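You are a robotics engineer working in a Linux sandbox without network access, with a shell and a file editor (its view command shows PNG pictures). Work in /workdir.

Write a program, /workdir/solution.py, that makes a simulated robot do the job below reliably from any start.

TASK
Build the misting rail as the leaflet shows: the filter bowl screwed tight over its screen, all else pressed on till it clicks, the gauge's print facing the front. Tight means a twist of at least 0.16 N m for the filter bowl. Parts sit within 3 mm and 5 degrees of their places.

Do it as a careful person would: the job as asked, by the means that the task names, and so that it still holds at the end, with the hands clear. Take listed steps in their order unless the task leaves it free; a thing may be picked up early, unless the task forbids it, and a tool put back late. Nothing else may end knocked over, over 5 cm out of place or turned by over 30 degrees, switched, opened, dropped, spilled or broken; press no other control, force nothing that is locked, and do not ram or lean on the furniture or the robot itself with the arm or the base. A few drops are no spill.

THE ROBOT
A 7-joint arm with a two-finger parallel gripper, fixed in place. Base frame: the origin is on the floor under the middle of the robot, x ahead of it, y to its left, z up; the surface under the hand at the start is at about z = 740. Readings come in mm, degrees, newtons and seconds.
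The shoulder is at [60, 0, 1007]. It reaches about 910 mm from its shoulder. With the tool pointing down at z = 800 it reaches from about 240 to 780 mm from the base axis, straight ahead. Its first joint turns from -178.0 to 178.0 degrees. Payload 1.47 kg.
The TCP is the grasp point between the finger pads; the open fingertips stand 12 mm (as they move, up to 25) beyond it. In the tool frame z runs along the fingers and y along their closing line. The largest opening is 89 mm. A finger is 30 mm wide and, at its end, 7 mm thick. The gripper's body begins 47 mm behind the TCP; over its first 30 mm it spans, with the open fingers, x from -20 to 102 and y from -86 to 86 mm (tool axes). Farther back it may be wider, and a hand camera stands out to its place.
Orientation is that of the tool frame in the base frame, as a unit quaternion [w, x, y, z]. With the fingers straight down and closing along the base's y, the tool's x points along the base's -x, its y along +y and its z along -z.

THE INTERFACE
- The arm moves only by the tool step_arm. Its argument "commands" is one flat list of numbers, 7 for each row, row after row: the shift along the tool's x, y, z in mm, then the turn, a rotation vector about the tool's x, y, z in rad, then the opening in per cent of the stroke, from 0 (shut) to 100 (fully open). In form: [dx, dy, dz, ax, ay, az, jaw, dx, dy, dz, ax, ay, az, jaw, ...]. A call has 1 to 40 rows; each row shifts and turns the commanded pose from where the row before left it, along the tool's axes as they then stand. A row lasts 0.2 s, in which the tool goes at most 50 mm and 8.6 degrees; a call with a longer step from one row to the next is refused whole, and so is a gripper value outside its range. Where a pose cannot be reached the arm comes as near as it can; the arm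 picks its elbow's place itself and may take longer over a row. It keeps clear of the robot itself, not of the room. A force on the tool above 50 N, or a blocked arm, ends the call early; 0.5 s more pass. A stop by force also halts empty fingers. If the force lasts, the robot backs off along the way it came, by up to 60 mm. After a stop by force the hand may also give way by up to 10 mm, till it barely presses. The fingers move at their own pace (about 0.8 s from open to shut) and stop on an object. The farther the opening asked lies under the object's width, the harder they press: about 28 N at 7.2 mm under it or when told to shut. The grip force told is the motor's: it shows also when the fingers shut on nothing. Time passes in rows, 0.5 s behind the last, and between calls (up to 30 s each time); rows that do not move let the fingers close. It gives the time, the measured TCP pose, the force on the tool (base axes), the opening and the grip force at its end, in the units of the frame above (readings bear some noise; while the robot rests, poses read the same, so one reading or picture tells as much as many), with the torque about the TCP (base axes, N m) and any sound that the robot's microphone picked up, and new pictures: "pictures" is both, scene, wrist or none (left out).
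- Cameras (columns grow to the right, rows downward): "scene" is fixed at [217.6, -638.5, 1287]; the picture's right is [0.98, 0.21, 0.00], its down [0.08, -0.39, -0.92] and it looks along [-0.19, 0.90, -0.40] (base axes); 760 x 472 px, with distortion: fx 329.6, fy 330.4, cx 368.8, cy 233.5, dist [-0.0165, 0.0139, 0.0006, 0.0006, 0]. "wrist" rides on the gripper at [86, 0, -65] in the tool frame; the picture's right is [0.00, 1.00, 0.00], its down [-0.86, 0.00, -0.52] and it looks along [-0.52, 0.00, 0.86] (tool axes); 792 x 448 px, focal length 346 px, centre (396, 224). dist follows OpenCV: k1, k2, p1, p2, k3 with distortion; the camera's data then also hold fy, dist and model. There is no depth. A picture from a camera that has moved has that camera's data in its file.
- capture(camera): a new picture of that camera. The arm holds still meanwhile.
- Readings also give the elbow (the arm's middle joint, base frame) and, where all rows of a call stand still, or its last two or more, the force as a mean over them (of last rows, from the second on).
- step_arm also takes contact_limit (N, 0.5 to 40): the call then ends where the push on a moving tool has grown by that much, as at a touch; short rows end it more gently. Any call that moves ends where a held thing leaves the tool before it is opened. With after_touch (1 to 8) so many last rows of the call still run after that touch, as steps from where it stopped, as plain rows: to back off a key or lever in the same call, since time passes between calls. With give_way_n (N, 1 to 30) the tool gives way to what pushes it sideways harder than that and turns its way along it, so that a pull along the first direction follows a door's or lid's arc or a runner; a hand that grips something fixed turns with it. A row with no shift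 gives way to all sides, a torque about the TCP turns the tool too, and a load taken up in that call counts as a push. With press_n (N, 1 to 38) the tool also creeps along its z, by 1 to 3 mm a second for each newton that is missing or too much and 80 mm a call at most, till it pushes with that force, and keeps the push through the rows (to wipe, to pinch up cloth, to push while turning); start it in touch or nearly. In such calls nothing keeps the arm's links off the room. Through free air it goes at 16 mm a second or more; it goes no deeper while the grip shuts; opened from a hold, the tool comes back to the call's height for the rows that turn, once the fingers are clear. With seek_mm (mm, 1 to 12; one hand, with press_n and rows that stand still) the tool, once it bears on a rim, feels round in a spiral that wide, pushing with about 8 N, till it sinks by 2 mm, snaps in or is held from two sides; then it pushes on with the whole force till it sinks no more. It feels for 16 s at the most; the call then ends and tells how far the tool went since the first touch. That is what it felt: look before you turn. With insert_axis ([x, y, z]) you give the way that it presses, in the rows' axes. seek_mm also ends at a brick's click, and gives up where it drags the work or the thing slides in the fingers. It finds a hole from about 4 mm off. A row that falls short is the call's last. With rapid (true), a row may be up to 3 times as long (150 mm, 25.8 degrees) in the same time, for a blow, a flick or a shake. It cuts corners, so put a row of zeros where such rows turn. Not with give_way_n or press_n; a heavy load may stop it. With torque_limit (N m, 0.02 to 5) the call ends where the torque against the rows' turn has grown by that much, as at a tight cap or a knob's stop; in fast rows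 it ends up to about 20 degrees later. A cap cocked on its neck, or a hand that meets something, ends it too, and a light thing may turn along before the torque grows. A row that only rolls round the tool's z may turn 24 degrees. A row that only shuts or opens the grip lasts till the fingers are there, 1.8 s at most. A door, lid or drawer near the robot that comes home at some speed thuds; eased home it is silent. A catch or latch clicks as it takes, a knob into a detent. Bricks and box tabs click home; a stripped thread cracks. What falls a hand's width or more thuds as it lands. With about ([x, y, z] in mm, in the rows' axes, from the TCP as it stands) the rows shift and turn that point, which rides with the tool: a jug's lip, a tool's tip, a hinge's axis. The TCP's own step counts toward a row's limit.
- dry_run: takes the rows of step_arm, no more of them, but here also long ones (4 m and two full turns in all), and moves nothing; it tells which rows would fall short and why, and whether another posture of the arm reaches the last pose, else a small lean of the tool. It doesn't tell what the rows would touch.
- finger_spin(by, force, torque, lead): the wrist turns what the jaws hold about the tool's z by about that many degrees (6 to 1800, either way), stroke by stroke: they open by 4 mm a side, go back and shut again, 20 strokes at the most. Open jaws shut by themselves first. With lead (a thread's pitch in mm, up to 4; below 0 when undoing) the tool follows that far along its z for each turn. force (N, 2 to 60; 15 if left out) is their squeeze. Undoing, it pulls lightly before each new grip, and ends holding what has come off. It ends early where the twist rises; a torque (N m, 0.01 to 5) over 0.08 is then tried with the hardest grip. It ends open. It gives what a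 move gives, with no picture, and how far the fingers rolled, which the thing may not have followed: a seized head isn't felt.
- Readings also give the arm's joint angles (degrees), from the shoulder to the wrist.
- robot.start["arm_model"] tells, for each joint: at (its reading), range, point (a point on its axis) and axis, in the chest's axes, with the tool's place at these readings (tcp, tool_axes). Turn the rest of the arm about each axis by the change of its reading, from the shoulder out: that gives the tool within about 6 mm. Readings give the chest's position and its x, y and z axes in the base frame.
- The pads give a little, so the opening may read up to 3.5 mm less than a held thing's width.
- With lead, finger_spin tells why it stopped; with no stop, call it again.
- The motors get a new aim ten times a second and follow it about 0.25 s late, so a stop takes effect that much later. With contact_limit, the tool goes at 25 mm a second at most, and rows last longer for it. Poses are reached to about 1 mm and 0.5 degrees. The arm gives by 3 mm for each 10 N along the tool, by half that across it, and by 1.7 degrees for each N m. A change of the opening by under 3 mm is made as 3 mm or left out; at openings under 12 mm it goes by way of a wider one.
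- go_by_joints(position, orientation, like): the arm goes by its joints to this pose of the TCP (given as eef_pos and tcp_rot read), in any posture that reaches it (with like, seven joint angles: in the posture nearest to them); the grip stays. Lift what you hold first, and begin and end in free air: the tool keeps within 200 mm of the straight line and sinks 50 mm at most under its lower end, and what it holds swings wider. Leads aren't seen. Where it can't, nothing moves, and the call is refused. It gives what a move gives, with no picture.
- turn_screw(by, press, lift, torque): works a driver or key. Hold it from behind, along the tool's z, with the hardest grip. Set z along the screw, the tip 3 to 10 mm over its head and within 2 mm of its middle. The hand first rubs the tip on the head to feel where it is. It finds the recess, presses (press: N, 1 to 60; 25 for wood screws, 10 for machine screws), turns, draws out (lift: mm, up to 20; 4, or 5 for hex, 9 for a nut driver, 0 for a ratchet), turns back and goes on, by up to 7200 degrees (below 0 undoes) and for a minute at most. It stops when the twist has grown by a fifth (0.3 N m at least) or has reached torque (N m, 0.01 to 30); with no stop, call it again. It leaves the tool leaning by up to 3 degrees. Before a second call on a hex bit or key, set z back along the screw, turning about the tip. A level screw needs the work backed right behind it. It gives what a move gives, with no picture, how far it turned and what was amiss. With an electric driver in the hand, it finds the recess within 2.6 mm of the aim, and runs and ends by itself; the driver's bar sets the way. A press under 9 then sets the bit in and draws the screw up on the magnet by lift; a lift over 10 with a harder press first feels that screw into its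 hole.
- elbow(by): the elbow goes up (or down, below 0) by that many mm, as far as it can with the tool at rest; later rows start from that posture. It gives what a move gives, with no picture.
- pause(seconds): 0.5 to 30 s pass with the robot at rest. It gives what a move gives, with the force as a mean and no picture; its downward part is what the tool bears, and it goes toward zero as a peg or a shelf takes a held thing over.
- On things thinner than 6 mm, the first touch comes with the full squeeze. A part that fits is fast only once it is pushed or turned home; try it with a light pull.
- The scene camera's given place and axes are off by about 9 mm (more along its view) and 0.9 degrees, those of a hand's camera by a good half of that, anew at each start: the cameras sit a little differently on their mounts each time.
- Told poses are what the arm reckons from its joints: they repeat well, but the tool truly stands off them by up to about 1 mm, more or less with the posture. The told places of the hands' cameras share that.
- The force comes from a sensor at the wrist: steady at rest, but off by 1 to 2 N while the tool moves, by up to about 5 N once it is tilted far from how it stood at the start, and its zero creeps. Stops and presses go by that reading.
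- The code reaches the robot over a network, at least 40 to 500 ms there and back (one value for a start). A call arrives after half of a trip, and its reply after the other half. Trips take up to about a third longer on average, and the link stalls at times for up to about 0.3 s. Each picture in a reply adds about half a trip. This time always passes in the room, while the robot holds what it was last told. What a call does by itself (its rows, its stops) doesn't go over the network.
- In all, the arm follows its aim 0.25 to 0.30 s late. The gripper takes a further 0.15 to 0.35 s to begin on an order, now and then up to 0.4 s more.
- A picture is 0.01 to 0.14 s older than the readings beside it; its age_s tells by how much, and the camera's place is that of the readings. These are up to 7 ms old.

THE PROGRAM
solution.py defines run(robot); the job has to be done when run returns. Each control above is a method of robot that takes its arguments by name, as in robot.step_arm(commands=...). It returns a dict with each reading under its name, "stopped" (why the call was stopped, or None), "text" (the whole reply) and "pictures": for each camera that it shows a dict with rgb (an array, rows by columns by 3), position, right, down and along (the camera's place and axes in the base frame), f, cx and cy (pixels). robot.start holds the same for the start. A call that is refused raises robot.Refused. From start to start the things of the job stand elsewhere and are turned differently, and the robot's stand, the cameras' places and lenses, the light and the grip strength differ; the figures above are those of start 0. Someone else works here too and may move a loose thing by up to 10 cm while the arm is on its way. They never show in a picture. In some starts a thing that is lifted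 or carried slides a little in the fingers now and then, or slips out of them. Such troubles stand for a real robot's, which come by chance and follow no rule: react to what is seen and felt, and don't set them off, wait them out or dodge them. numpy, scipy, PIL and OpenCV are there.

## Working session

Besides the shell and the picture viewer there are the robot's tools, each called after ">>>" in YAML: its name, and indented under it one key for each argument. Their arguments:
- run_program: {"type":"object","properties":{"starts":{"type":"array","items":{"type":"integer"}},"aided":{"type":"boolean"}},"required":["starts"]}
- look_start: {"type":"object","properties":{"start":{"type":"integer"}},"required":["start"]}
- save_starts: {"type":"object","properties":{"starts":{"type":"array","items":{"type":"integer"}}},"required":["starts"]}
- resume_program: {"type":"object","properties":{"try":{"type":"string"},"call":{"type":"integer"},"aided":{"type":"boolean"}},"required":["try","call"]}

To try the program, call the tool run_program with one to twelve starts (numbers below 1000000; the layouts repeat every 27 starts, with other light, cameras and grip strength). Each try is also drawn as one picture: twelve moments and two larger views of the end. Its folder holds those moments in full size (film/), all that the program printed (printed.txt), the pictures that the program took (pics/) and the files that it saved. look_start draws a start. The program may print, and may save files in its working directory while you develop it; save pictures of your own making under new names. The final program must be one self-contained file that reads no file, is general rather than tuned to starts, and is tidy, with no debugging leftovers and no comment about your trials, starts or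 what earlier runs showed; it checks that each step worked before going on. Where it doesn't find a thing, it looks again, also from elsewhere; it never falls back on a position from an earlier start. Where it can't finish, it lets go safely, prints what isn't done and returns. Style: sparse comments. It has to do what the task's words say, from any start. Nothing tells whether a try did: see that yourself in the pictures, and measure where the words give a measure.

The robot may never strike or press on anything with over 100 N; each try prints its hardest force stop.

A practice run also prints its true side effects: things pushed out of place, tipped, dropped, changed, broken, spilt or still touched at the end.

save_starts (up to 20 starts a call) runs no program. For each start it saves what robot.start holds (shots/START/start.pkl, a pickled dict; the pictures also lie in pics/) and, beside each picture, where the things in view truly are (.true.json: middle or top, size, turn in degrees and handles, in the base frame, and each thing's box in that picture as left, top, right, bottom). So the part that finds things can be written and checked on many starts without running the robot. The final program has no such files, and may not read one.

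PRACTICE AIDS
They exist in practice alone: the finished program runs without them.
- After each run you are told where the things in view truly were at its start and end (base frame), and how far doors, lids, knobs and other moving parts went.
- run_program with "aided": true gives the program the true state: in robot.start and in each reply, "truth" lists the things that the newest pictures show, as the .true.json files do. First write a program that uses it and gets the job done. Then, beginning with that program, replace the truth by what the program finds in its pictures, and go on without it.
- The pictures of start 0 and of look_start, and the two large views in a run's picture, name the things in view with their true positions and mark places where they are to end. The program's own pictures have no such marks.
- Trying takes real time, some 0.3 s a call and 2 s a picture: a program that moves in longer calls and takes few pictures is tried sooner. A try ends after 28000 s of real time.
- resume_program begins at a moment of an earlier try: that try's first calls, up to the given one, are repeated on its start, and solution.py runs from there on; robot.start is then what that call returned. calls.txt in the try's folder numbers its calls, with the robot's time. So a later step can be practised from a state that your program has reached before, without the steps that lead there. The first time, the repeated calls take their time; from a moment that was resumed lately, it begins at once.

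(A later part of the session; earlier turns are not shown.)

```bash
cd /workdir; for n in "mist manifold" "filter bowl" "filter screen" "valve wheel" "pressure gauge" "leaflet" "peg strip"; do grep "$n" dev/tab.txt | cut -c4-120; done; grep nozzle dev/tab.txt | awk '{print $0}' | grep -v "tilt 90"; grep -o "^   [a-z ]*" dev/tab.txt | sort | uniq -c; grep == dev/tab.txt | cut -c1-150
```

```text
mist manifold        [560. 332. 768.] r=600 loc [0. 0.] yaw -37.0 tilt 0 [356.0, 80.0, 57.0]
mist manifold        [617. 322. 768.] r=643 loc [0. 0.] yaw -109.0 tilt 0 [356.0, 80.0, 57.0]
mist manifold        [301. 501. 768.] r=555 loc [0. 0.] yaw -171.0 tilt 0 [356.0, 80.0, 57.0]
mist manifold        [195. 619. 768.] r=633 loc [0. 0.] yaw -179.0 tilt 0 [356.0, 80.0, 57.0]
mist manifold        [469. 287. 768.] r=499 loc [0. 0.] yaw 134.0 tilt 0 [356.0, 80.0, 57.0]
mist manifold        [724. 224. 768.] r=700 loc [0. 0.] yaw 90.0 tilt 0 [356.0, 80.0, 57.0]
mist manifold        [659. 234. 768.] r=643 loc [0. 0.] yaw -93.0 tilt 0 [356.0, 80.0, 57.0]
mist manifold        [707. 145. 768.] r=663 loc [0. 0.] yaw 87.0 tilt 0 [356.0, 80.0, 57.0]
mist manifold        [271. 536. 768.] r=576 loc [0. 0.] yaw 177.0 tilt 0 [356.0, 80.0, 57.0]
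mist manifold        [719. 123. 768.] r=670 loc [0. 0.] yaw 116.0 tilt 0 [356.0, 80.0, 57.0]
mist manifold        [757. 119. 768.] r=707 loc [0. 0.] yaw -79.0 tilt 0 [356.0, 80.0, 57.0]
mist manifold        [704. 225. 768.] r=682 loc [0. 0.] yaw -90.0 tilt 0 [356.0, 80.0, 57.0]
mist manifold        [671. 325. 768.] r=692 loc [0. 0.] yaw -83.0 tilt 0 [356.0, 80.0, 57.0]
mist manifold        [728. 108. 768.] r=676 loc [0. 0.] yaw -86.0 tilt 0 [356.0, 80.0, 57.0]
mist manifold        [704. 158. 768.] r=663 loc [0. 0.] yaw -94.0 tilt 0 [356.0, 80.0, 57.0]
mist manifold        [666.  78. 768.] r=610 loc [0. 0.] yaw 97.0 tilt 0 [356.0, 80.0, 57.0]
mist manifold        [608. 194. 768.] r=581 loc [0. 0.] yaw -102.0 tilt 0 [356.0, 80.0, 57.0]
mist manifold        [640. 229. 768.] r=623 loc [0. 0.] yaw 130.0 tilt 0 [356.0, 80.0, 57.0]
mist manifold        [622. 249. 768.] r=614 loc [0. 0.] yaw -85.0 tilt 0 [356.0, 80.0, 57.0]
mist manifold        [473. 256. 768.] r=485 loc [0. 0.] yaw 56.0 tilt 0 [356.0, 80.0, 57.0]
mist manifold        [646. 283. 768.] r=650 loc [0. 0.] yaw -96.0 tilt 0 [356.0, 80.0, 57.0]
mist manifold        [622. 329. 768.] r=651 loc [0. 0.] yaw -90.0 tilt 0 [356.0, 80.0, 57.0]
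mist manifold        [676. 333. 768.] r=700 loc [0. 0.] yaw -89.0 tilt 0 [356.0, 80.0, 57.0]
mist manifold        [672.  54. 768.] r=614 loc [0. 0.] yaw -87.0 tilt 0 [356.0, 80.0, 57.0]
mist manifold        [658. 203. 768.] r=631 loc [0. 0.] yaw -82.0 tilt 0 [356.0, 80.0, 57.0]
mist manifold        [709. 222. 768.] r=685 loc [0. 0.] yaw -89.0 tilt 0 [356.0, 80.0, 57.0]
mist manifold        [702.  55. 768.] r=644 loc [0. 0.] yaw 94.0 tilt 0 [356.0, 80.0, 57.0]
filter bowl          [469. 578. 759.] r=708 loc [-221.  142.] yaw 60.0 tilt 90 [38.0, 38.0, 54.0]
filter bowl          [689. 584. 767.] r=858 loc [-271.  -17.] yaw -68.0 tilt 0 [38.0, 38.0, 54.0]
filter bowl          [ 68. 569. 759.] r=569 loc [ 219. -104.] yaw 10.0 tilt 90 [38.0, 38.0, 54.0]
filter bowl          [ 27. 459. 767.] r=460 loc [171. 157.] yaw 33.0 tilt 0 [38.0, 38.0, 54.0]
filter bowl          [433. 543. 767.] r=658 loc [ 209. -152.] yaw -83.0 tilt 0 [38.0, 38.0, 54.0]
filter bowl          [662. 472. 759.] r=764 loc [248.  62.] yaw 44.0 tilt 90 [38.0, 38.0, 54.0]
filter bowl          [658. 497. 759.] r=777 loc [-263.  -15.] yaw 10.0 tilt 90 [38.0, 38.0, 54.0]
filter bowl          [724. 391. 759.] r=770 loc [247.  -4.] yaw 137.0 tilt 90 [38.0, 38.0, 54.0]
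filter bowl          [ -9. 656. 759.] r=659 loc [ 286. -105.] yaw 101.0 tilt 90 [38.0, 38.0, 54.0]
filter bowl          [775. 439. 759.] r=839 loc [ 259. -189.] yaw -172.0 tilt 90 [38.0, 38.0, 54.0]
filter bowl          [732. 355. 759.] r=760 loc [-236.   20.] yaw 28.0 tilt 90 [38.0, 38.0, 54.0]
filter bowl          [746. 513. 759.] r=856 loc [-288.   42.] yaw 144.0 tilt 90 [38.0, 38.0, 54.0]
filter bowl          [594. 602. 759.] r=804 loc [-284.  -43.] yaw 20.0 tilt 90 [38.0, 38.0, 54.0]
filter bowl          [682. 614. 767.] r=874 loc [-508.  -11.] yaw -89.0 tilt 0 [38.0, 38.0, 54.0]
filter bowl          [644. 419. 759.] r=718 loc [-256.  -78.] yaw 78.0 tilt 90 [38.0, 38.0, 54.0]
filter bowl          [601. 431. 767.] r=691 loc [358.  21.] yaw -84.0 tilt 0 [38.0, 38.0, 54.0]
filter bowl          [601. 456. 767.] r=707 loc [-255.  -61.] yaw -117.0 tilt 0 [38.0, 38.0, 54.0]
filter bowl          [383. 491. 759.] r=587 loc [366.  28.] yaw 80.0 tilt 90 [38.0, 38.0, 54.0]
filter bowl          [559. 477. 759.] r=690 loc [-233.  -43.] yaw -47.0 tilt 90 [38.0, 38.0, 54.0]
filter bowl          [164. 792. 767.] r=798 loc [272. 556.] yaw -41.0 tilt 0 [38.0, 38.0, 54.0]
filter bowl          [718. 559. 759.] r=863 loc [-230.   96.] yaw -9.0 tilt 90 [38.0, 38.0, 54.0]
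filter bowl          [664. 567. 759.] r=828 loc [-234.   -8.] yaw -30.0 tilt 90 [38.0, 38.0, 54.0]
filter bowl          [690. 573. 759.] r=851 loc [-517.   45.] yaw -72.0 tilt 90 [38.0, 38.0, 54.0]
filter bowl          [637. 546. 767.] r=794 loc [-343.   27.] yaw -112.0 tilt 0 [38.0, 38.0, 54.0]
filter bowl          [598. 408. 759.] r=675 loc [-188. -108.] yaw -129.0 tilt 90 [38.0, 38.0, 54.0]
filter bowl          [662. 483. 767.] r=771 loc [430.  10.] yaw -79.0 tilt 0 [38.0, 38.0, 54.0]
filter screen        [288. 344. 757.] r=412 loc [-224. -154.] yaw -18.0 tilt 0 [19.0, 19.0, 34.0]
filter screen        [493. 547. 757.] r=697 loc [-172. -190.] yaw -119.0 tilt 0 [19.0, 19.0, 34.0]
filter screen        [-11. 559. 757.] r=563 loc [ 299. -106.] yaw -84.0 tilt 0 [19.0, 19.0, 34.0]
filter screen        [-84. 602. 757.] r=618 loc [279.  12.] yaw -46.0 tilt 0 [19.0, 19.0, 34.0]
filter screen        [227. 351. 757.] r=388 loc [214. 130.] yaw -110.0 tilt 0 [19.0, 19.0, 34.0]
filter screen        [688. 568. 757.] r=846 loc [344.  36.] yaw -126.0 tilt 0 [19.0, 19.0, 34.0]
filter screen        [568. 485. 757.] r=702 loc [-246. -104.] yaw -139.0 tilt 0 [19.0, 19.0, 34.0]
filter screen        [539. 467. 757.] r=668 loc [313. 185.] yaw 24.0 tilt 0 [19.0, 19.0, 34.0]
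filter screen        [-46. 526. 757.] r=536 loc [316.  27.] yaw -94.0 tilt 0 [19.0, 19.0, 34.0]
filter screen        [559. 482. 757.] r=693 loc [393. -14.] yaw -60.0 tilt 0 [19.0, 19.0, 34.0]
filter screen        [577. 408. 757.] r=658 loc [-318. -122.] yaw 154.0 tilt 0 [19.0, 19.0, 34.0]
filter screen        [555. 351. 757.] r=606 loc [-126. -149.] yaw -143.0 tilt 0 [19.0, 19.0, 34.0]
filter screen        [414. 510. 757.] r=620 loc [-215. -233.] yaw 158.0 tilt 0 [19.0, 19.0, 34.0]
filter screen        [625. 455. 757.] r=725 loc [-353.  -79.] yaw -82.0 tilt 0 [19.0, 19.0, 34.0]
filter screen        [623. 333. 757.] r=654 loc [-169.  -93.] yaw -24.0 tilt 0 [19.0, 19.0, 34.0]
filter screen        [662. 475. 757.] r=766 loc [395. -44.] yaw 73.0 tilt 0 [19.0, 19.0, 34.0]
filter screen        [405. 380. 757.] r=513 loc [-140. -237.] yaw -87.0 tilt 0 [19.0, 19.0, 34.0]
filter screen        [264. 453. 757.] r=496 loc [413. 144.] yaw -114.0 tilt 0 [19.0, 19.0, 34.0]
filter screen        [583. 540. 757.] r=751 loc [-293.  -13.] yaw -96.0 tilt 0 [19.0, 19.0, 34.0]
filter screen        [ 56. 647. 757.] r=647 loc [ 91. 564.] yaw -62.0 tilt 0 [19.0, 19.0, 34.0]
filter screen        [494. 547. 757.] r=698 loc [-247. -179.] yaw 74.0 tilt 0 [19.0, 19.0, 34.0]
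filter screen        [654. 550. 757.] r=809 loc [-221.   32.] yaw -155.0 tilt 0 [19.0, 19.0, 34.0]
filter screen        [551. 447. 757.] r=663 loc [-116. -123.] yaw 15.0 tilt 0 [19.0, 19.0, 34.0]
filter screen        [622. 434. 757.] r=710 loc [-382.  -30.] yaw -59.0 tilt 0 [19.0, 19.0, 34.0]
filter screen        [479. 519. 757.] r=667 loc [-338. -133.] yaw -118.0 tilt 0 [19.0, 19.0, 34.0]
filter screen        [513. 459. 757.] r=644 loc [-240. -192.] yaw -38.0 tilt 0 [19.0, 19.0, 34.0]
filter screen        [573. 524. 757.] r=733 loc [477.  96.] yaw -111.0 tilt 0 [19.0, 19.0, 34.0]
valve wheel          [285. 566. 753.] r=609 loc [-360.   21.] yaw -153.0 tilt 0 [33.0, 33.0, 26.0]
valve wheel          [461. 608. 753.] r=728 loc [-220. -241.] yaw 117.0 tilt 0 [33.0, 33.0, 26.0]
valve wheel          [-10. 621. 753.] r=624 loc [ 288. -167.] yaw -34.0 tilt 0 [33.0, 33.0, 26.0]
valve wheel          [ 84. 534. 753.] r=534 loc [112.  83.] yaw -83.0 tilt 0 [33.0, 33.0, 26.0]
valve wheel          [250. 547. 753.] r=579 loc [339. -23.] yaw 166.0 tilt 0 [33.0, 33.0, 26.0]
valve wheel          [519. 428. 753.] r=627 loc [204. 205.] yaw -18.0 tilt 0 [33.0, 33.0, 26.0]
valve wheel          [550. 160. 753.] r=515 loc [  80. -105.] yaw -105.0 tilt 0 [33.0, 33.0, 26.0]
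valve wheel          [607. 248. 753.] r=600 loc [ 98. 105.] yaw -103.0 tilt 0 [33.0, 33.0, 26.0]
valve wheel          [ 87. 637. 753.] r=637 loc [189. -91.] yaw 78.0 tilt 0 [33.0, 33.0, 26.0]
valve wheel          [700. 507. 753.] r=816 loc [ 353. -151.] yaw -13.0 tilt 0 [33.0, 33.0, 26.0]
valve wheel          [639. 342. 753.] r=672 loc [-241.  -73.] yaw 73.0 tilt 0 [33.0, 33.0, 26.0]
valve wheel          [476. 528. 753.] r=672 loc [-303. -228.] yaw 25.0 tilt 0 [33.0, 33.0, 26.0]
valve wheel          [553. 444. 753.] r=663 loc [-132. -103.] yaw -168.0 tilt 0 [33.0, 33.0, 26.0]
valve wheel          [672. 474. 753.] r=774 loc [-369.  -30.] yaw 165.0 tilt 0 [33.0, 33.0, 26.0]
valve wheel          [582. 151. 753.] r=543 loc [  15. -121.] yaw 158.0 tilt 0 [33.0, 33.0, 26.0]
valve wheel          [698. 354. 753.] r=729 loc [270. -65.] yaw -119.0 tilt 0 [33.0, 33.0, 26.0]
valve wheel          [446. 208. 753.] r=438 loc [  20. -161.] yaw 57.0 tilt 0 [33.0, 33.0, 26.0]
valve wheel          [271. 569. 753.] r=606 loc [498.  64.] yaw 135.0 tilt 0 [33.0, 33.0, 26.0]
valve wheel          [434. 476. 753.] r=605 loc [-243. -168.] yaw -29.0 tilt 0 [33.0, 33.0, 26.0]
valve wheel          [ 81. 798. 753.] r=798 loc [230. 628.] yaw -42.0 tilt 0 [33.0, 33.0, 26.0]
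valve wheel          [401. 399. 753.] r=524 loc [ -90. -256.] yaw 125.0 tilt 0 [33.0, 33.0, 26.0]
valve wheel          [478. 489. 753.] r=643 loc [-160. -144.] yaw 112.0 tilt 0 [33.0, 33.0, 26.0]
valve wheel          [444. 190. 753.] r=428 loc [ 139. -234.] yaw 109.0 tilt 0 [33.0, 33.0, 26.0]
valve wheel          [679. 449. 753.] r=764 loc [-394.   28.] yaw 152.0 tilt 0 [33.0, 33.0, 26.0]
valve wheel          [598. 458. 753.] r=706 loc [-261.  -24.] yaw -121.0 tilt 0 [33.0, 33.0, 26.0]
valve wheel          [456. 314. 753.] r=505 loc [ -96. -251.] yaw 29.0 tilt 0 [33.0, 33.0, 26.0]
valve wheel          [560. 439. 753.] r=665 loc [393. 115.] yaw 90.0 tilt 0 [33.0, 33.0, 26.0]
pressure gauge       [387. 263. 755.] r=419 loc [ -97. -159.] yaw 53.0 tilt 0 [40.0, 40.0, 30.0]
pressure gauge       [420. 382. 755.] r=524 loc [   7. -206.] yaw -50.0 tilt 0 [40.0, 40.0, 30.0]
pressure gauge       [132. 314. 755.] r=322 loc [196. 158.] yaw 46.0 tilt 0 [40.0, 40.0, 30.0]
pressure gauge       [ -1. 526. 755.] r=529 loc [198.  90.] yaw 97.0 tilt 0 [40.0, 40.0, 30.0]
pressure gauge       [223. 271. 755.] r=316 loc [159. 188.] yaw -104.0 tilt 0 [40.0, 40.0, 30.0]
pressure gauge       [586. 357. 755.] r=635 loc [133. 138.] yaw 36.0 tilt 0 [40.0, 40.0, 30.0]
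pressure gauge       [492. 424. 755.] r=605 loc [-181. -177.] yaw -136.0 tilt 0 [40.0, 40.0, 30.0]
pressure gauge       [482. 376. 755.] r=565 loc [219. 237.] yaw 90.0 tilt 0 [40.0, 40.0, 30.0]
pressure gauge       [-12. 388. 755.] r=394 loc [275. 163.] yaw 14.0 tilt 0 [40.0, 40.0, 30.0]
pressure gauge       [645. 378. 755.] r=696 loc [262. -45.] yaw 58.0 tilt 0 [40.0, 40.0, 30.0]
pressure gauge       [588. 270. 755.] r=593 loc [-180. -137.] yaw 31.0 tilt 0 [40.0, 40.0, 30.0]
pressure gauge       [509. 416. 755.] r=612 loc [-191. -195.] yaw -135.0 tilt 0 [40.0, 40.0, 30.0]
pressure gauge       [490. 515. 755.] r=670 loc [-211. -156.] yaw -161.0 tilt 0 [40.0, 40.0, 30.0]
pressure gauge       [522. 548. 755.] r=716 loc [-453. -175.] yaw 20.0 tilt 0 [40.0, 40.0, 30.0]
pressure gauge       [521. 266. 755.] r=532 loc [ -95. -190.] yaw -22.0 tilt 0 [40.0, 40.0, 30.0]
pressure gauge       [613. 355. 755.] r=657 loc [281.  19.] yaw 42.0 tilt 0 [40.0, 40.0, 30.0]
pressure gauge       [466. 352. 755.] r=537 loc [-125. -172.] yaw 126.0 tilt 0 [40.0, 40.0, 30.0]
pressure gauge       [298. 291. 755.] r=375 loc [267. 222.] yaw -22.0 tilt 0 [40.0, 40.0, 30.0]
pressure gauge       [447. 334. 755.] r=511 loc [-100. -167.] yaw 137.0 tilt 0 [40.0, 40.0, 30.0]
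pressure gauge       [112. 575. 755.] r=577 loc [ 63. 478.] yaw -130.0 tilt 0 [40.0, 40.0, 30.0]
pressure gauge       [429. 510. 755.] r=629 loc [-203. -240.] yaw -71.0 tilt 0 [40.0, 40.0, 30.0]
pressure gauge       [493. 562. 755.] r=709 loc [-233. -129.] yaw -139.0 tilt 0 [40.0, 40.0, 30.0]
pressure gauge       [564. 504. 755.] r=712 loc [-173. -109.] yaw -23.0 tilt 0 [40.0, 40.0, 30.0]
pressure gauge       [429. 419. 755.] r=558 loc [-377. -224.] yaw -126.0 tilt 0 [40.0, 40.0, 30.0]
pressure gauge       [512. 355. 755.] r=574 loc [-171. -123.] yaw -60.0 tilt 0 [40.0, 40.0, 30.0]
pressure gauge       [515. 383. 755.] r=594 loc [-164. -191.] yaw -146.0 tilt 0 [40.0, 40.0, 30.0]
pressure gauge       [589. 303. 755.] r=609 loc [255.  95.] yaw 19.0 tilt 0 [40.0, 40.0, 30.0]
misting rail leaflet [378. 720. 873.] r=787 loc [-110. -204.] yaw 2.0 tilt 0 [420.0, 193.0, 265.0]
misting rail leaflet [845. 216. 873.] r=814 loc [  8. 187.] yaw -84.0 tilt 0 [420.0, 193.0, 265.0]
misting rail leaflet [684. 445. 873.] r=766 loc [ 137. -173.] yaw -43.0 tilt 0 [420.0, 193.0, 265.0]
peg strip            [473. 241. 753.] r=478 loc [ 123. -110.] yaw -94.0 tilt 0 [180.0, 50.0, 26.0]
peg strip            [381. 357. 753.] r=480 loc [-56. 155.] yaw -25.0 tilt 0 [180.0, 50.0, 26.0]
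peg strip            [419. 164. 753.] r=394 loc [-54. 121.] yaw -29.0 tilt 0 [180.0, 50.0, 26.0]
peg strip            [509. 205. 753.] r=493 loc [-19. 215.] yaw -104.0 tilt 0 [180.0, 50.0, 26.0]
peg strip            [458. 215. 753.] r=452 loc [  29. -200.] yaw -90.0 tilt 0 [180.0, 50.0, 26.0]
peg strip            [245. 366. 753.] r=410 loc [ 17. 171.] yaw -4.0 tilt 0 [180.0, 50.0, 26.0]
peg strip            [614.  51. 753.] r=556 loc [  39. -153.] yaw -87.0 tilt 0 [180.0, 50.0, 26.0]
peg strip            [529. 188. 753.] r=505 loc [  37. -175.] yaw -80.0 tilt 0 [180.0, 50.0, 26.0]
peg strip            [577. 287. 753.] r=591 loc [-189. -138.] yaw -127.0 tilt 0 [180.0, 50.0, 26.0]
peg strip            [494. 123. 753.] r=451 loc [ 13. 180.] yaw -37.0 tilt 0 [180.0, 50.0, 26.0]
peg strip            [422. 189. 753.] r=408 loc [  42. -204.] yaw -87.0 tilt 0 [180.0, 50.0, 26.0]
peg strip            [179. 419. 753.] r=435 loc [-29. 335.] yaw -38.0 tilt 0 [180.0, 50.0, 26.0]
peg strip            [470. 317. 753.] r=518 loc [ -15. -179.] yaw -92.0 tilt 0 [180.0, 50.0, 26.0]
peg strip            [516. 350. 753.] r=574 loc [ -21. -106.] yaw -99.0 tilt 0 [180.0, 50.0, 26.0]
peg strip            [535. 304. 753.] r=563 loc [  27. -141.] yaw -92.0 tilt 0 [180.0, 50.0, 26.0]
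peg strip            [505. 191. 753.] r=484 loc [  -9. -153.] yaw -85.0 tilt 0 [180.0, 50.0, 26.0]
peg strip            [512. 198. 753.] r=493 loc [156. 180.] yaw -92.0 tilt 0 [180.0, 50.0, 26.0]
     54    blue nozzle          
      4    blue seedling pot    
     26    filter bowl          
     27    filter screen        
     54    long riser           
     27    mist manifold        
      3    misting rail leaflet 
     54    orange nozzle        
      9    pale slat            
     17    peg strip            
      3    pink seedling pot    
     27    pressure gauge       
     54    short riser          
      1    sight cap            
     27    valve wheel          
== 0 eef [172.2, 472.9, 1087.1] J [76.2, 1.6, 0.5, 95.4, 0.0, 83.0, -103.3] scene [ 217.6 -638.5 1287. ] (472, 760, 3) (448, 792, 3) 346.0 [0.1, 0.1, 
== 1 eef [363.3, -8.7, 1090.6] J [75.4, -58.7, -41.5, 123.7, -35.7, 104.0, -139.2] scene [  45.6 -638.5 1288.7] (472, 760, 3) (448, 792, 3) 346.0 [-0.
== 2 eef [255.1, 358.0, 1029.4] J [62.0, -13.7, -0.6, 121.1, 0.0, 72.6, -118.6] scene [ 222.5  644.6 1280.7] (472, 760, 3) (448, 792, 3) 346.0 [-0.1, 
== 3 eef [436.7, 202.0, 1069.8] J [65.2, -12.2, -33.0, 110.8, -6.8, 79.5, -146.0] scene [ 400.9  643.8 1440.9] (472, 760, 3) (448, 792, 3) 346.0 [0.1,
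== 4 eef [386.5, -21.5, 1051.4] J [71.5, -56.1, -47.1, 127.6, -37.6, 95.9, -144.3] scene [ 224.2  495.8 1440.8] (472, 760, 3) (448, 792, 3) 346.0 [-0.
== 5 eef [501.4, 18.0, 996.7] J [91.5, -36.7, -72.8, 116.7, -35.7, 78.3, -149.0] scene [ 397.8  643.6 1441.3] (472, 760, 3) (448, 792, 3) 346.0 [0.1, 
== 6 eef [471.8, 116.6, 1042.7] J [95.2, -30.1, -64.2, 113.7, -27.1, 81.5, -141.2] scene [  61.4 -646.4 1446.5] (472, 760, 3) (448, 792, 3) 346.0 [-0.
== 7 eef [430.4, -168.4, 1086.1] J [-43.8, -14.5, 16.8, 111.8, 3.9, 82.2, 151.4] scene [  50.8 -490.  1284.3] (472, 760, 3) (448, 792, 3) 346.0 [-0.0,
== 8 eef [93.4, 460.7, 1025.7] J [84.8, -3.2, 1.1, 110.8, 0.0, 72.4, -94.2] scene [ 397.7  646.7 1440. ] (472, 760, 3) (448, 792, 3) 346.0 [0.1, 0.0, 
== 9 eef [455.9, -177.3, 1002.9] J [-54.5, -9.1, 28.6, 119.6, 4.7, 68.5, 152.0] scene [ 225.6  640.9 1285.2] (472, 760, 3) (448, 792, 3) 346.0 [-0.0, 
== 10 eef [421.5, -190.7, 1014.8] J [-44.2, -13.7, 14.8, 122.9, 3.7, 70.4, 149.0] scene [ 218.8  640.4 1282.8] (472, 760, 3) (448, 792, 3) 346.0 [0.0,
== 11 eef [273.2, 387.8, 1043.7] J [59.7, -7.2, 1.4, 112.2, 0.2, 74.9, -118.9] scene [ 220.3 -491.1 1442.9] (472, 760, 3) (448, 792, 3) 346.0 [0.1, -0
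== 12 eef [401.8, -15.9, 1092.9] J [73.9, -50.0, -46.5, 118.5, -34.2, 98.9, -146.2] scene [  53.   492.5 1440.1] (472, 760, 3) (448, 792, 3) 346.0 [0.
== 13 eef [316.9, 351.5, 1059.2] J [53.4, -8.6, 0.4, 111.1, 0.0, 77.4, -126.0] scene [ 221.8  642.2 1442.1] (472, 760, 3) (448, 792, 3) 346.0 [0.0, 0.
== 14 eef [461.2, -269.1, 992.1] J [-28.0, 1.7, -5.9, 110.9, 0.2, 67.5, 146.0] scene [ 225.8  643.  1442.1] (472, 760, 3) (448, 792, 3) 346.0 [0.0, 0.
== 15 eef [459.0, -221.9, 1022.6] J [-30.7, -4.2, 1.6, 112.5, 0.1, 71.7, 150.8] scene [  57.8  496.  1442.8] (472, 760, 3) (448, 792, 3) 346.0 [-0.0, 
== 16 eef [309.4, 409.8, 1096.5] J [57.1, 0.5, 1.6, 95.1, 0.0, 84.4, -121.3] scene [  60.5 -644.6 1446.1] (472, 760, 3) (448, 792, 3) 346.0 [-0.0, 0.1
== 17 eef [376.5, 293.1, 1084.4] J [42.8, -9.2, 0.0, 107.5, 0.0, 81.6, -137.2] scene [ 404.1  498.8 1440. ] (472, 760, 3) (448, 792, 3) 346.0 [0.1, 0.
== 18 eef [443.6, -131.7, 1022.3] J [-44.3, -15.3, 22.8, 122.4, 5.9, 71.9, 155.5] scene [  60.4  501.1 1444.8] (472, 760, 3) (448, 792, 3) 346.0 [-0.1
== 19 eef [38.9, 411.3, 1078.3] J [91.5, -13.0, 1.3, 112.4, 0.3, 80.6, -87.3] scene [ 394.9  645.9 1441.1] (472, 760, 3) (448, 792, 3) 346.0 [0.2, 0.1
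== 20 eef [215.6, 389.3, 994.9] J [67.8, -10.6, 0.4, 123.7, 0.1, 66.9, -111.9] scene [ 216.9  643.7 1441.4] (472, 760, 3) (448, 792, 3) 346.0 [0.1, -0
== 21 eef [229.2, 339.0, 1072.4] J [61.0, -19.5, 2.1, 119.2, 0.7, 80.2, -117.2] scene [  59.3  643.2 1285.6] (472, 760, 3) (448, 792, 3) 346.0 [0.1, -
== 22 eef [417.9, 331.0, 1065.8] J [41.0, 1.6, 1.8, 98.8, -0.1, 79.6, -137.3] scene [ 226.   492.7 1282.4] (472, 760, 3) (448, 792, 3) 346.0 [-0.1, -0
== 23 eef [368.1, 387.0, 1100.8] J [50.6, 3.7, 0.9, 90.6, -0.1, 85.7, -128.6] scene [ 225.1 -490.7 1445. ] (472, 760, 3) (448, 792, 3) 346.0 [0.0, -0.
== 24 eef [401.5, 191.1, 1081.0] J [66.4, -20.2, -30.5, 115.3, -10.3, 82.4, -141.3] scene [  53.9  640.8 1444.1] (472, 760, 3) (448, 792, 3) 346.0 [-0
== 25 eef [310.0, 428.9, 996.2] J [59.4, 4.1, 0.4, 107.3, 0.0, 68.6, -120.2] scene [ 225.  -640.2 1444.5] (472, 760, 3) (448, 792, 3) 346.0 [0.1, 0.1,
== 26 eef [427.1, -14.1, 1087.4] J [76.0, -45.7, -50.9, 115.8, -33.9, 95.9, -148.6] scene [ 227.1  492.7 1284.4] (472, 760, 3) (448, 792, 3) 346.0 [0.
```

```bash
cd /workdir; cat > dev/base0.py <<'E'
import numpy as np, cv2, json, pickle, os, time
from scipy.spatial.transform import Rotation as Rot
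def q2R(q): return Rot.from_quat([q[1],q[2],q[3],q[0]]).as_matrix()
def R2q(R):
    x,y,z,w=Rot.from_matrix(R).as_quat(); return [w,x,y,z]
def unit(v): v=np.array(v,float); return v/np.linalg.norm(v)
CAM_P=np.array([86.,0,-65]); CAM_R=np.array([[0,1,0],[-.856,0,-.517],[-.517,0,.856]]).T
class A:
    def __init__(s,robot):
        s.r=robot; s.take(robot.start); s.jaw=100
    def take(s,o):
        s.o=o; s.p=np.array(o['eef_pos'],float); s.R=q2R(o['tcp_rot']); return o
    def rows(s,p,R,step=40,ang=8):
        rv=Rot.from_matrix(s.R.T@R).as_rotvec(); d=np.array(p)-s.p
        n=int(max(1,np.ceil(np.linalg.norm(d)/step),np.ceil(np.degrees(np.linalg.norm(rv))/ang)))
        out=[];Rc=s.R
        for i in range(n):
            out.append(list(Rc.T@d/n)+list(rv/n)+[s.jaw]); Rc=Rc@Rot.from_rotvec(rv/n).as_matrix()
        return out
    def move(s,p,R,step=40,ang=8,**k):
        rows=s.rows(p,R,step,ang)
        while rows:
            o=s.take(s.r.step_arm(commands=[float(x) for r in rows[:40] for x in r],**k)); rows=rows[40:]
            if o['stopped']: print('stopped',o['stopped']); break
        print('move err',np.round(s.p-p,1),round(np.degrees(np.linalg.norm(Rot.from_matrix(s.R.T@R).as_rotvec())),2),o['joint angles'])
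        return o
    def joints(s,p,R,like=None):
        k={} if like is None else {'like':like}
        o=s.take(s.r.go_by_joints(position=[float(x) for x in p],orientation=[float(x) for x in R2q(R)],**k))
        print('gbj err',np.round(s.p-p,1),o['joint angles']); return o
    def look(s,target,along,dist,down,joints=False):
        a=unit(along); d=np.array(down,float); d=unit(d-a*(d@a)); r=np.cross(d,a)
        Rc=np.array([r,d,a]).T
        u,_,vt=np.linalg.svd(Rc@CAM_R.T); R=u@vt
        p=np.array(target)-a*dist-R@CAM_P
        (s.joints if joints else s.move)(p,R)
        return s.r.capture(camera='wrist')
def down(yaw):
    c,s=np.cos(np.radians(yaw)),np.sin(np.radians(yaw))
    return np.array([[-c,-s,0],[-s,c,0],[0,0,-1.]]).T
E
cat dev/base0.py > solution.py; cat >> solution.py <<'E'
def run(robot):
    a=A(robot)
    print(robot.start.keys()); print(robot.start.get('truth'))
    print(os.getcwd(), os.listdir('.'))
    c=np.array([378,720,873.]); yaw=np.radians(2)
    u=np.array([np.cos(yaw),np.sin(yaw),0]); b=np.array([-np.sin(yaw),np.cos(yaw),0])
    t=np.radians(62); up=b*np.cos(t)+np.array([0,0,1])*np.sin(t); n=-b*np.sin(t)+np.array([0,0,1])*np.cos(t)
    a.move([300,420,1050],down(88))
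    al=unit(-n+np.array([0,0,-.25]))
    o=a.look(c+up*40,al,330,up)
    print(o['text']); print(o.keys())
    for du in(-100,100):
      for dv in(70,-30):
        a.look(c+u*du+up*(dv+20),al,215,up)
E
```

```text
(no output)
```

>>> run_program:
  starts: [2]
  aided: true

```text
start 2: the program ran to its end; ended at 10 s after 11 calls; force stops 0; side effects: none; picture: runs/004_start2/film.png
truly, at the start (base frame, mm): mist manifold middle [301.0, 501.0, 768.0], turned -171.0 degrees; filter screen middle [-11.0, 559.0, 757.0], turned -84.0 degrees; filter bowl middle [68.0, 569.0, 759.0], turned 10.0 degrees; valve wheel middle [-10.0, 621.0, 753.0], turned -34.0 degrees; pressure gauge middle [132.0, 314.0, 755.0], turned 46.0 degrees; long riser middle [321.0, 385.0, 808.0], turned -25.0 degrees; blue nozzle middle [525.0, 478.0, 750.0], turned -87.0 degrees; short riser middle [441.0, 329.0, 788.0], turned -25.0 degrees; orange nozzle middle [580.0, 399.0, 750.0], turned -64.0 degrees; short riser middle [401.0, 347.0, 788.0], turned -25.0 degrees; orange nozzle middle [587.0, 343.0, 750.0], turned -2.0 degrees; long riser middle [361.0, 366.0, 808.0], turned -25.0 degrees; blue nozzle middle [521.0, 295.0, 750.0], turned -18.0 degrees; peg strip middle [381.0, 357.0, 753.0], turned -25.0 degrees; misting rail leaflet middle [378.0, 720.0, 873.0], turned 2.0 degrees
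truly, at the end (base frame, mm): mist manifold middle [301.0, 501.0, 768.0], turned -171.0 degrees; filter screen middle [-11.0, 559.0, 757.0], turned -84.0 degrees; filter bowl middle [68.0, 569.0, 759.0], turned 10.0 degrees; valve wheel middle [-10.0, 621.0, 753.0], turned -34.0 degrees; pressure gauge middle [132.0, 314.0, 755.0], turned 46.0 degrees; long riser middle [321.0, 385.0, 808.0], turned -25.0 degrees; blue nozzle middle [525.0, 478.0, 750.0], turned -87.0 degrees; short riser middle [441.0, 329.0, 788.0], turned -25.0 degrees; orange nozzle middle [580.0, 399.0, 750.0], turned -64.0 degrees; short riser middle [401.0, 347.0, 788.0], turned -25.0 degrees; orange nozzle middle [587.0, 343.0, 750.0], turned -2.0 degrees; long riser middle [361.0, 366.0, 808.0], turned -25.0 degrees; blue nozzle middle [521.0, 295.0, 750.0], turned -18.0 degrees; misting rail leaflet middle [378.0, 720.0, 873.0], turned 2.0 degrees; peg strip middle [381.0, 357.0, 753.0], turned -25.0 degrees
': 'filter bowl', 'centre': [68.0, 569.0, 759.0], 'size': [38.0, 38.0, 54.0], 'yaw': 10.0, 'tilt': 90, 'foot_top_z': [740.0, 778.0]}, {'name': 'valve wheel', 'centre': [-10.0, 621.0, 753.0], 'size': [33.0, 33.0, 26.0], 'yaw': -34.0, 'tilt': 0, 'foot_top_z': [740.0, 766.0]}, {'name': 'pressure gauge', 'centre': [132.0, 314.0, 755.0], 'size': [40.0, 40.0, 30.0], 'yaw': 46.0, 'tilt': 0, 'foot_top_z': [740.0, 770.0]}, {'name': 'long riser', 'centre': [321.0, 385.0, 808.0], 'size': [17.0, 17.0, 107.0], 'yaw': -25.0, 'tilt': 0, 'foot_top_z': [755.0, 862.0]}, {'name': 'blue nozzle', 'centre': [525.0, 478.0, 750.0], 'size': [20.0, 20.0, 27.0], 'yaw': -87.0, 'tilt': 90, 'foot_top_z': [740.0, 760.0]}, {'name': 'short riser', 'centre': [441.0, 329.0, 788.0], 'size': [17.0, 17.0, 67.0], 'yaw': -25.0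, 'tilt': 0, 'foot_top_z': [755.0, 822.0]}, {'name': 'orange nozzle', 'centre': [580.0, 399.0, 750.0], 'size': [20.0, 20.0, 27.0], 'yaw': -64.0, 'tilt': 90, 'foot_top_z': [740.0, 760.0]}, {'name': 'short riser', 'centre': [401.0, 347.0, 788.0], 'size': [17.0, 17.0, 67.0], 'yaw': -25.0, 'tilt': 0, 'foot_top_z': [755.0, 822.0]}, {'name': 'orange nozzle', 'centre': [587.0, 343.0, 750.0], 'size': [20.0, 20.0, 27.0], 'yaw': -2.0, 'tilt': 90, 'foot_top_z': [740.0, 760.0]}, {'name': 'long riser', 'centre': [361.0, 366.0, 808.0], 'size': [17.0, 17.0, 107.0], 'yaw': -25.0, 'tilt': 0, 'foot_top_z': [755.0, 862.0]}, {'name': 'blue nozzle', 'centre': [521.0, 295.0, 750.0], 'size': [20.0, 20.0, 27.0], 'yaw': -18.0, 'tilt': 90, 'foot_top_z': [740.0, 760.0]}, {'name': 'peg strip', 'centre': [381.0, 357.0, 753.0], 'size': [180.0, 50.0, 26.0], 'yaw': -25.0, 'tilt': 0, 'foot_top_z': [740.0, 766.0]}, {'name': 'misting rail leaflet', 'centre': [378.0, 720.0, 873.0], 'size': [420.0, 193.0, 265.0], 'yaw': 2.0, 'tilt': 0, 'foot_top_z': [740.0, 1005.0]}]
/workdir/runs/004_start2 ['.link', 'solution.py', 'printed.txt', 'pics']
move err [-0.1  0.1  0.3] 0.26 [166.3, -45.3, -76.2, 99.2, -43.6, 93.0, -175.4]
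move err [ -58.2 -117.8  -25.7] 13.92 [175.5, -52.6, -77.7, 90.8, -52.2, 93.2, -175.5]
taken
dict_keys(['stopped', 'text', 'taken', 'truth', 'pictures'])
move err [  43.6 -223.6    2.9] 13.31 [175.4, -52.6, -77.6, 91.3, -52.6, 92.3, -175.1]
move err [  38.9 -169.1   85.1] 12.24 [175.1, -51.1, -79.4, 92.6, -51.2, 88.8, -175.4]
move err [-157.4 -221.4   -3.1] 12.18 [175.5, -51.2, -79.7, 92.0, -51.3, 88.9, -175.5]
move err [-156.6 -173.2   83.2] 11.83 [175.3, -51.5, -79.9, 92.2, -51.5, 88.2, -175.3]
```

```bash
cd /workdir; ls runs/004_start2 runs/004_start2/pics runs/004_start2/film; cat runs/004_start2/calls.txt | cut -c1-200; python3 - <<'E'
import pickle,numpy as np
for s in (0,1,5,19):
    st=pickle.load(open(f'shots/{s}/start.pkl','rb'))
    print(st['arm_model'])
E
```

```text
runs/004_start2:
calls.txt
film
film.png
pics
printed.txt
solution.py

runs/004_start2/film:
00_0s.png
01_0s.png
02_0s.png
03_5s.png
04_5s.png
05_5s.png
06_5s.png
07_5s.png
08_5s.png
09_10s.png
10_10s.png
11_10s.png

runs/004_start2/pics:
000_scene.json
000_scene.png
000_wrist.json
000_wrist.png
004_wrist.json
004_wrist.png
006_wrist.json
006_wrist.png
008_wrist.json
008_wrist.png
010_wrist.json
010_wrist.png
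012_wrist.json
012_wrist.png
1 4.2 s step_arm
2 5.3 s step_arm
3 5.5 s capture
4 6.5 s step_arm
5 6.6 s capture
6 7.6 s step_arm
7 7.8 s capture
8 8.8 s step_arm
9 8.9 s capture
10 9.9 s step_arm
11 10.1 s capture
{'at': [76.19, 1.58, 0.49, 95.41, -0.04, 83.0, -103.26], 'range': [[-175.0, 175.0], [-116.0, 118.0], [-175.0, 175.0], [-3.0, 181.0], [-175.0, 175.0], [-95.0, 178.0], [-175.0, 175.0]], 'point': [[60.0, 0.0, 0.0], [60.0, 0.0, 0.0], [61.9, 7.9, 292.9], [74.0, 58.9, 291.4], [154.5, 398.9, 326.7], [154.5, 398.9, 326.7], [172.1, 472.9, 229.7]], 'axis': [[0.0, 0.0, 1.0], [-0.9711, 0.2386, 0.0], [0.0066, 0.0268, 0.9996], [-0.9731, 0.2304, 0.0002], [0.2286, 0.9659, -0.1217], [-0.9731, 0.2303, -0.0004], [0.0004, 0.0, -1.0]], 'slides': [False, False, False, False, False, False, False], 'tcp': [172.1, 472.9, 79.9], 'tool_axes': [[-1.0, 0.0009, -0.0004], [0.0009, 1.0, 0.0], [0.0004, 0.0, -1.0]]}
{'at': [75.36, -58.66, -41.51, 123.72, -35.65, 104.0, -139.16], 'range': [[-175.0, 175.0], [-116.0, 118.0], [-175.0, 175.0], [-3.0, 181.0], [-175.0, 175.0], [-95.0, 178.0], [-175.0, 175.0]], 'point': [[60.0, 0.0, 0.0], [60.0, 0.0, 0.0], [-3.2, -242.1, 152.4], [35.6, -231.1, 186.0], [305.3, -58.6, 330.3], [305.3, -58.6, 330.3], [362.9, -8.9, 233.4]], 'axis': [[0.0, 0.0, 1.0], [-0.9675, 0.2527, 0.0], [-0.2158, -0.8263, 0.5202], [-0.6374, 0.5228, 0.566], [0.7351, 0.6329, 0.2431], [-0.6526, 0.7577, 0.0008], [0.0004, 0.0014, -1.0]], 'slides': [False, False, False, False, False, False, False], 'tcp': [363.0, -8.7, 83.6], 'tool_axes': [[-1.0, 0.0017, -0.0004], [0.0017, 1.0, 0.0014], [0.0004, 0.0014, -1.0]]}
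{'at': [91.52, -36.74, -72.76, 116.73, -35.69, 78.35, -149.04], 'range': [[-175.0, 175.0], [-116.0, 118.0], [-175.0, 175.0], [-3.0, 181.0], [-175.0, 175.0], [-95.0, 178.0], [-175.0, 175.0]], 'point': [[60.0, 0.0, 0.0], [60.0, 0.0, 0.0], [64.7, -175.2, 234.8], [114.4, -161.4, 244.1], [436.3, -21.2, 236.5], [436.3, -21.2, 236.5], [501.5, 17.9, 139.5]], 'axis': [[0.0, 0.0, 1.0], [-0.9996, -0.0266, 0.0], [0.0159, -0.598, 0.8013], [-0.3166, 0.7572, 0.5714], [0.8399, 0.5036, -0.2021], [-0.5143, 0.8576, 0.0], [0.0, -0.0001, -1.0]], 'slides': [False, False, False, False, False, False, False], 'tcp': [501.5, 17.9, -10.3], 'tool_axes': [[-1.0, 0.0001, 0.0], [0.0001, 1.0, -0.0001], [0.0, -0.0001, -1.0]]}
{'at': [91.54, -13.04, 1.25, 112.39, 0.28, 80.64, -87.27], 'range': [[-175.0, 175.0], [-116.0, 118.0], [-175.0, 175.0], [-3.0, 181.0], [-175.0, 175.0], [-95.0, 178.0], [-175.0, 175.0]], 'point': [[60.0, 0.0, 0.0], [60.0, 0.0, 0.0], [61.8, -66.1, 285.4], [59.3, -15.0, 297.3], [42.3, 335.1, 318.1], [42.3, 335.1, 318.1], [38.7, 411.0, 221.1]], 'axis': [[0.0, 0.0, 1.0], [-0.9996, -0.0268, 0.0], [0.0061, -0.2256, 0.9742], [-0.9988, -0.0481, -0.0049], [-0.0467, 0.9856, -0.1624], [-0.9989, -0.0473, -0.0002], [0.0001, 0.0002, -1.0]], 'slides': [False, False, False, False, False, False, False], 'tcp': [38.7, 411.1, 71.3], 'tool_axes': [[-1.0, 0.0003, -0.0001], [0.0003, 1.0, 0.0002], [0.0001, 0.0002, -1.0]]}
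```

View /workdir/runs/004_start2/film.png

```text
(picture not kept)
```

```bash
cd /workdir; cat >> dev/base0.py <<'E'
class Kin:
    def __init__(s,st):
        m=st['arm_model']; s.at=np.array(m['at']); s.lim=np.array(m['range'])
        c=np.array(st['chest position'])
        s.pt=np.array(m['point'])+c; s.ax=np.array([unit(a) for a in m['axis']])
        s.p0=np.array(m['tcp'])+c; s.R0=np.array(m['tool_axes']).T
    def fk(s,q):
        R=np.eye(3);t=np.zeros(3);P=[];Ax=[]
        for i in range(7):
            P.append(R@s.pt[i]+t);Ax.append(R@s.ax[i])
            Ri=Rot.from_rotvec(s.ax[i]*np.radians(q[i]-s.at[i])).as_matrix()
            t=t+R@(s.pt[i]-Ri@s.pt[i]);R=R@Ri
        return R@s.p0+t,R@s.R0,np.array(P),np.array(Ax)
    def ik(s,p,R,q0,it=60):
        q=np.array(q0,float)
        for _ in range(it):
            pc,Rc,P,Ax=s.fk(q)
            e=np.r_[(p-pc)/300,Rot.from_matrix(R@Rc.T).as_rotvec()]
            if np.linalg.norm(e)<1e-4: return q
            J=np.vstack([np.cross(Ax,pc-P).T/300,Ax.T])
            dq=J.T@np.linalg.solve(J@J.T+1e-3*np.eye(6),e)
            dq*=min(1,.4/np.abs(dq).max())
            q=np.clip(q+np.degrees(dq),s.lim[:,0],s.lim[:,1])
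        return None
E
python3 - <<'E'
import sys; sys.path.insert(0,'dev')
from base0 import *
st=pickle.load(open('shots/0/start.pkl','rb')); k=Kin(st)
for s in (1,2,5,19,7):
    s2=pickle.load(open(f'shots/{s}/start.pkl','rb'))
    p,R,P,Ax=k.fk(s2['joint angles']); print(p-s2['eef_pos'],np.degrees(Rot.from_matrix(R.T@q2R(s2['tcp_rot'])).as_rotvec()))
p,R,P,Ax=k.fk(np.zeros(7)); np.set_printoptions(precision=2,suppress=True); print(p,R,P,Ax,sep='\n')
E
cat dev/base0.py > solution.py; cat >> solution.py <<'E'
def run(robot):
    a=A(robot)
    c=np.array([378,720,873.]); yaw=np.radians(2)
    u=np.array([np.cos(yaw),np.sin(yaw),0]); b=np.array([-np.sin(yaw),np.cos(yaw),0])
    t=np.radians(62); up=b*np.cos(t)+np.array([0,0,1])*np.sin(t); n=-b*np.sin(t)+np.array([0,0,1])*np.cos(t)
    a.joints([300,420,1080],down(-110),like=[60,0,0,90,0,90,0])
    al=unit(-n+np.array([0,0,-.3]))
    o=a.look(c+up*-40,al,330,-up)
    for du in(-100,100):
      for dv in(60,-70):
        a.look(c+u*du+up*(dv-10),al,200,-up)
E
```

```text
[-0.10165345  0.14229579  0.20329758] [-0.0107287   0.07604185  0.08210272]
[ 0.03824346  0.05201584 -0.57999035] [-0.0487886  -0.01777207  0.01945871]
[ 0.43925786 -0.40615995  0.05996339] [-0.02205541  0.03379823 -0.11633338]
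[-0.29873506  0.09636925 -0.30789073] [-0.00829571 -0.0087417   0.02089269]
[-0.0944526   0.14417497 -0.09030213] [0.01863812 0.02767842 0.10333084]
[ -41.07    0.1  1889.28]
[[-1.  0.  0.]
 [-0. -1.  0.]
 [ 0.  0.  1.]]
[[  60.1     0.1  1007.  ]
 [  60.1     0.1  1007.  ]
 [  60.15    0.14 1300.01]
 [ 112.58    0.12 1299.96]
 [  35.03    0.14 1642.47]
 [  35.03    0.14 1642.47]
 [ -41.02    0.09 1739.48]]
[[ 0.  0.  1.]
 [-0.  1.  0.]
 [ 0. -0.  1.]
 [ 0.  1. -0.]
 [ 0.  0.  1.]
 [-0.  1. -0.]
 [ 0.  0.  1.]]
```

>>> run_program:
  starts: [2]

```text
start 2: the program ran to its end; ended at 16 s after 11 calls; force stops 0; side effects: none; picture: runs/005_start2/film.png
truly, at the start (base frame, mm): mist manifold middle [301.0, 501.0, 768.0], turned -171.0 degrees; filter screen middle [-11.0, 559.0, 757.0], turned -84.0 degrees; filter bowl middle [68.0, 569.0, 759.0], turned 10.0 degrees; valve wheel middle [-10.0, 621.0, 753.0], turned -34.0 degrees; pressure gauge middle [132.0, 314.0, 755.0], turned 46.0 degrees; long riser middle [321.0, 385.0, 808.0], turned -25.0 degrees; blue nozzle middle [525.0, 478.0, 750.0], turned -87.0 degrees; short riser middle [441.0, 329.0, 788.0], turned -25.0 degrees; orange nozzle middle [580.0, 399.0, 750.0], turned -64.0 degrees; short riser middle [401.0, 347.0, 788.0], turned -25.0 degrees; orange nozzle middle [587.0, 343.0, 750.0], turned -2.0 degrees; long riser middle [361.0, 366.0, 808.0], turned -25.0 degrees; blue nozzle middle [521.0, 295.0, 750.0], turned -18.0 degrees; peg strip middle [381.0, 357.0, 753.0], turned -25.0 degrees; misting rail leaflet middle [378.0, 720.0, 873.0], turned 2.0 degrees
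truly, at the end (base frame, mm): mist manifold middle [301.0, 501.0, 768.0], turned -171.0 degrees; filter screen middle [-11.0, 559.0, 757.0], turned -84.0 degrees; filter bowl middle [68.0, 569.0, 759.0], turned 10.0 degrees; valve wheel middle [-10.0, 621.0, 753.0], turned -34.0 degrees; pressure gauge middle [132.0, 314.0, 755.0], turned 46.0 degrees; long riser middle [323.0, 385.0, 808.0], turned -25.0 degrees; short riser middle [442.0, 329.0, 788.0], turned -25.0 degrees; short riser middle [402.0, 348.0, 788.0], turned -25.0 degrees; long riser middle [362.0, 366.0, 808.0], turned -25.0 degrees; blue nozzle middle [521.0, 295.0, 750.0], turned -18.0 degrees; misting rail leaflet middle [378.0, 720.0, 873.0], turned 2.0 degrees; peg strip middle [382.0, 357.0, 753.0], turned -25.0 degrees; stock orchid middle [759.0, 860.0, 858.0], turned 20.0 degrees; pale slat middle [895.0, 523.0, 747.0], turned 91.0 degrees
gbj err [-0.2 -0.3  0. ] [54.2, 1.1, 6.2, 97.1, -0.1, 82.0, -9.5]
move err [-1.1  1.3  0.5] 0.2 [52.3, 13.6, -10.0, 127.5, 118.3, 59.2, -144.4]
move err [ 0.9 -0.2  0.2] 0.25 [67.3, 22.2, -3.2, 114.9, 139.1, 44.5, -152.0]
move err [0.7 0.1 0.8] 0.17 [63.0, 30.5, -4.5, 125.4, 142.1, 61.7, -163.4]
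move err [-0.8  1.3 -0.4] 0.47 [56.1, 42.3, -11.7, 85.9, 116.9, 53.2, -129.5]
move err [ 1.4 -0.6  0.6] 0.2 [51.0, 48.3, -11.6, 94.9, 122.4, 63.9, -143.5]
```

View /workdir/runs/005_start2/pics/004_wrist.png

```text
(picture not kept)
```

```bash
cd /workdir; ls runs/005_start2/pics; python3 - <<'E'
import cv2
for n in ('006','008','010','012'):
    im=cv2.imread(f'runs/005_start2/pics/{n}_wrist.png')
    cv2.imwrite(f'pics/l{n}.png',cv2.resize(im,None,fx=2,fy=2,interpolation=cv2.INTER_CUBIC))
E
```

```text
000_scene.json
000_scene.png
000_wrist.json
000_wrist.png
004_wrist.json
004_wrist.png
006_wrist.json
006_wrist.png
008_wrist.json
008_wrist.png
011_wrist.json
011_wrist.png
013_wrist.json
013_wrist.png[ WARN:0@0.144] global loadsave.cpp:275 findDecoder imread_('runs/005_start2/pics/010_wrist.png'): can't open/read file: check file path/integrity
Traceback (most recent call last):
  File "<stdin>", line 4, in <module>
cv2.error: OpenCV(4.12.0) /io/opencv/modules/imgproc/src/resize.cpp:4208: error: (-215:Assertion failed) !ssize.empty() in function 'resize'
```

View /workdir/pics/l006.png

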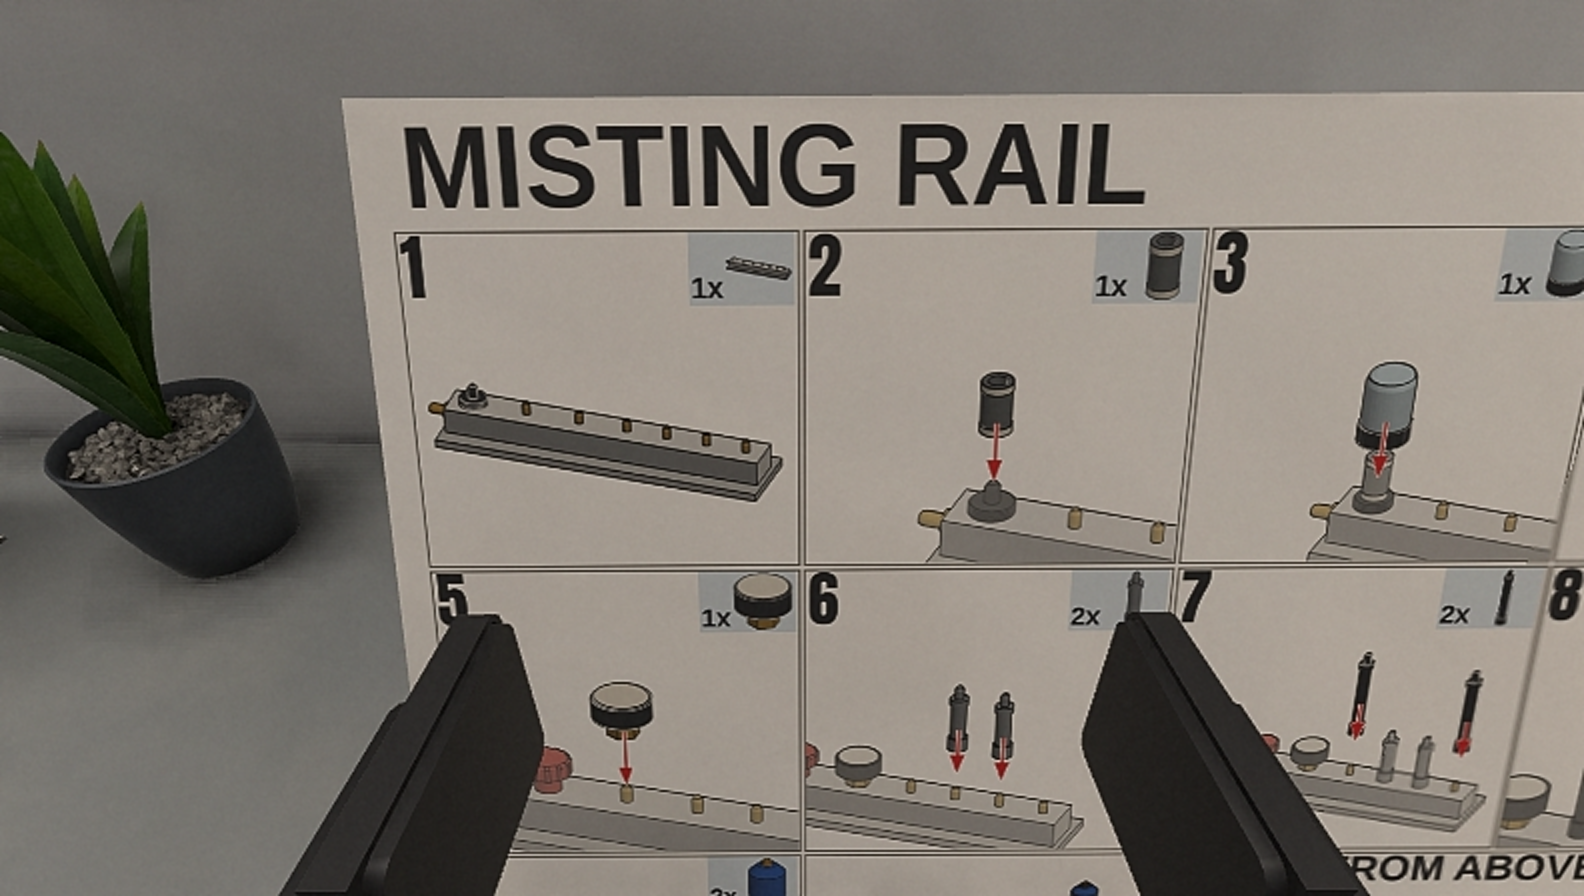

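View /workdir/pics/l012.png

```text
The path /workdir/pics/l012.png does not exist. Please provide a valid path.
```

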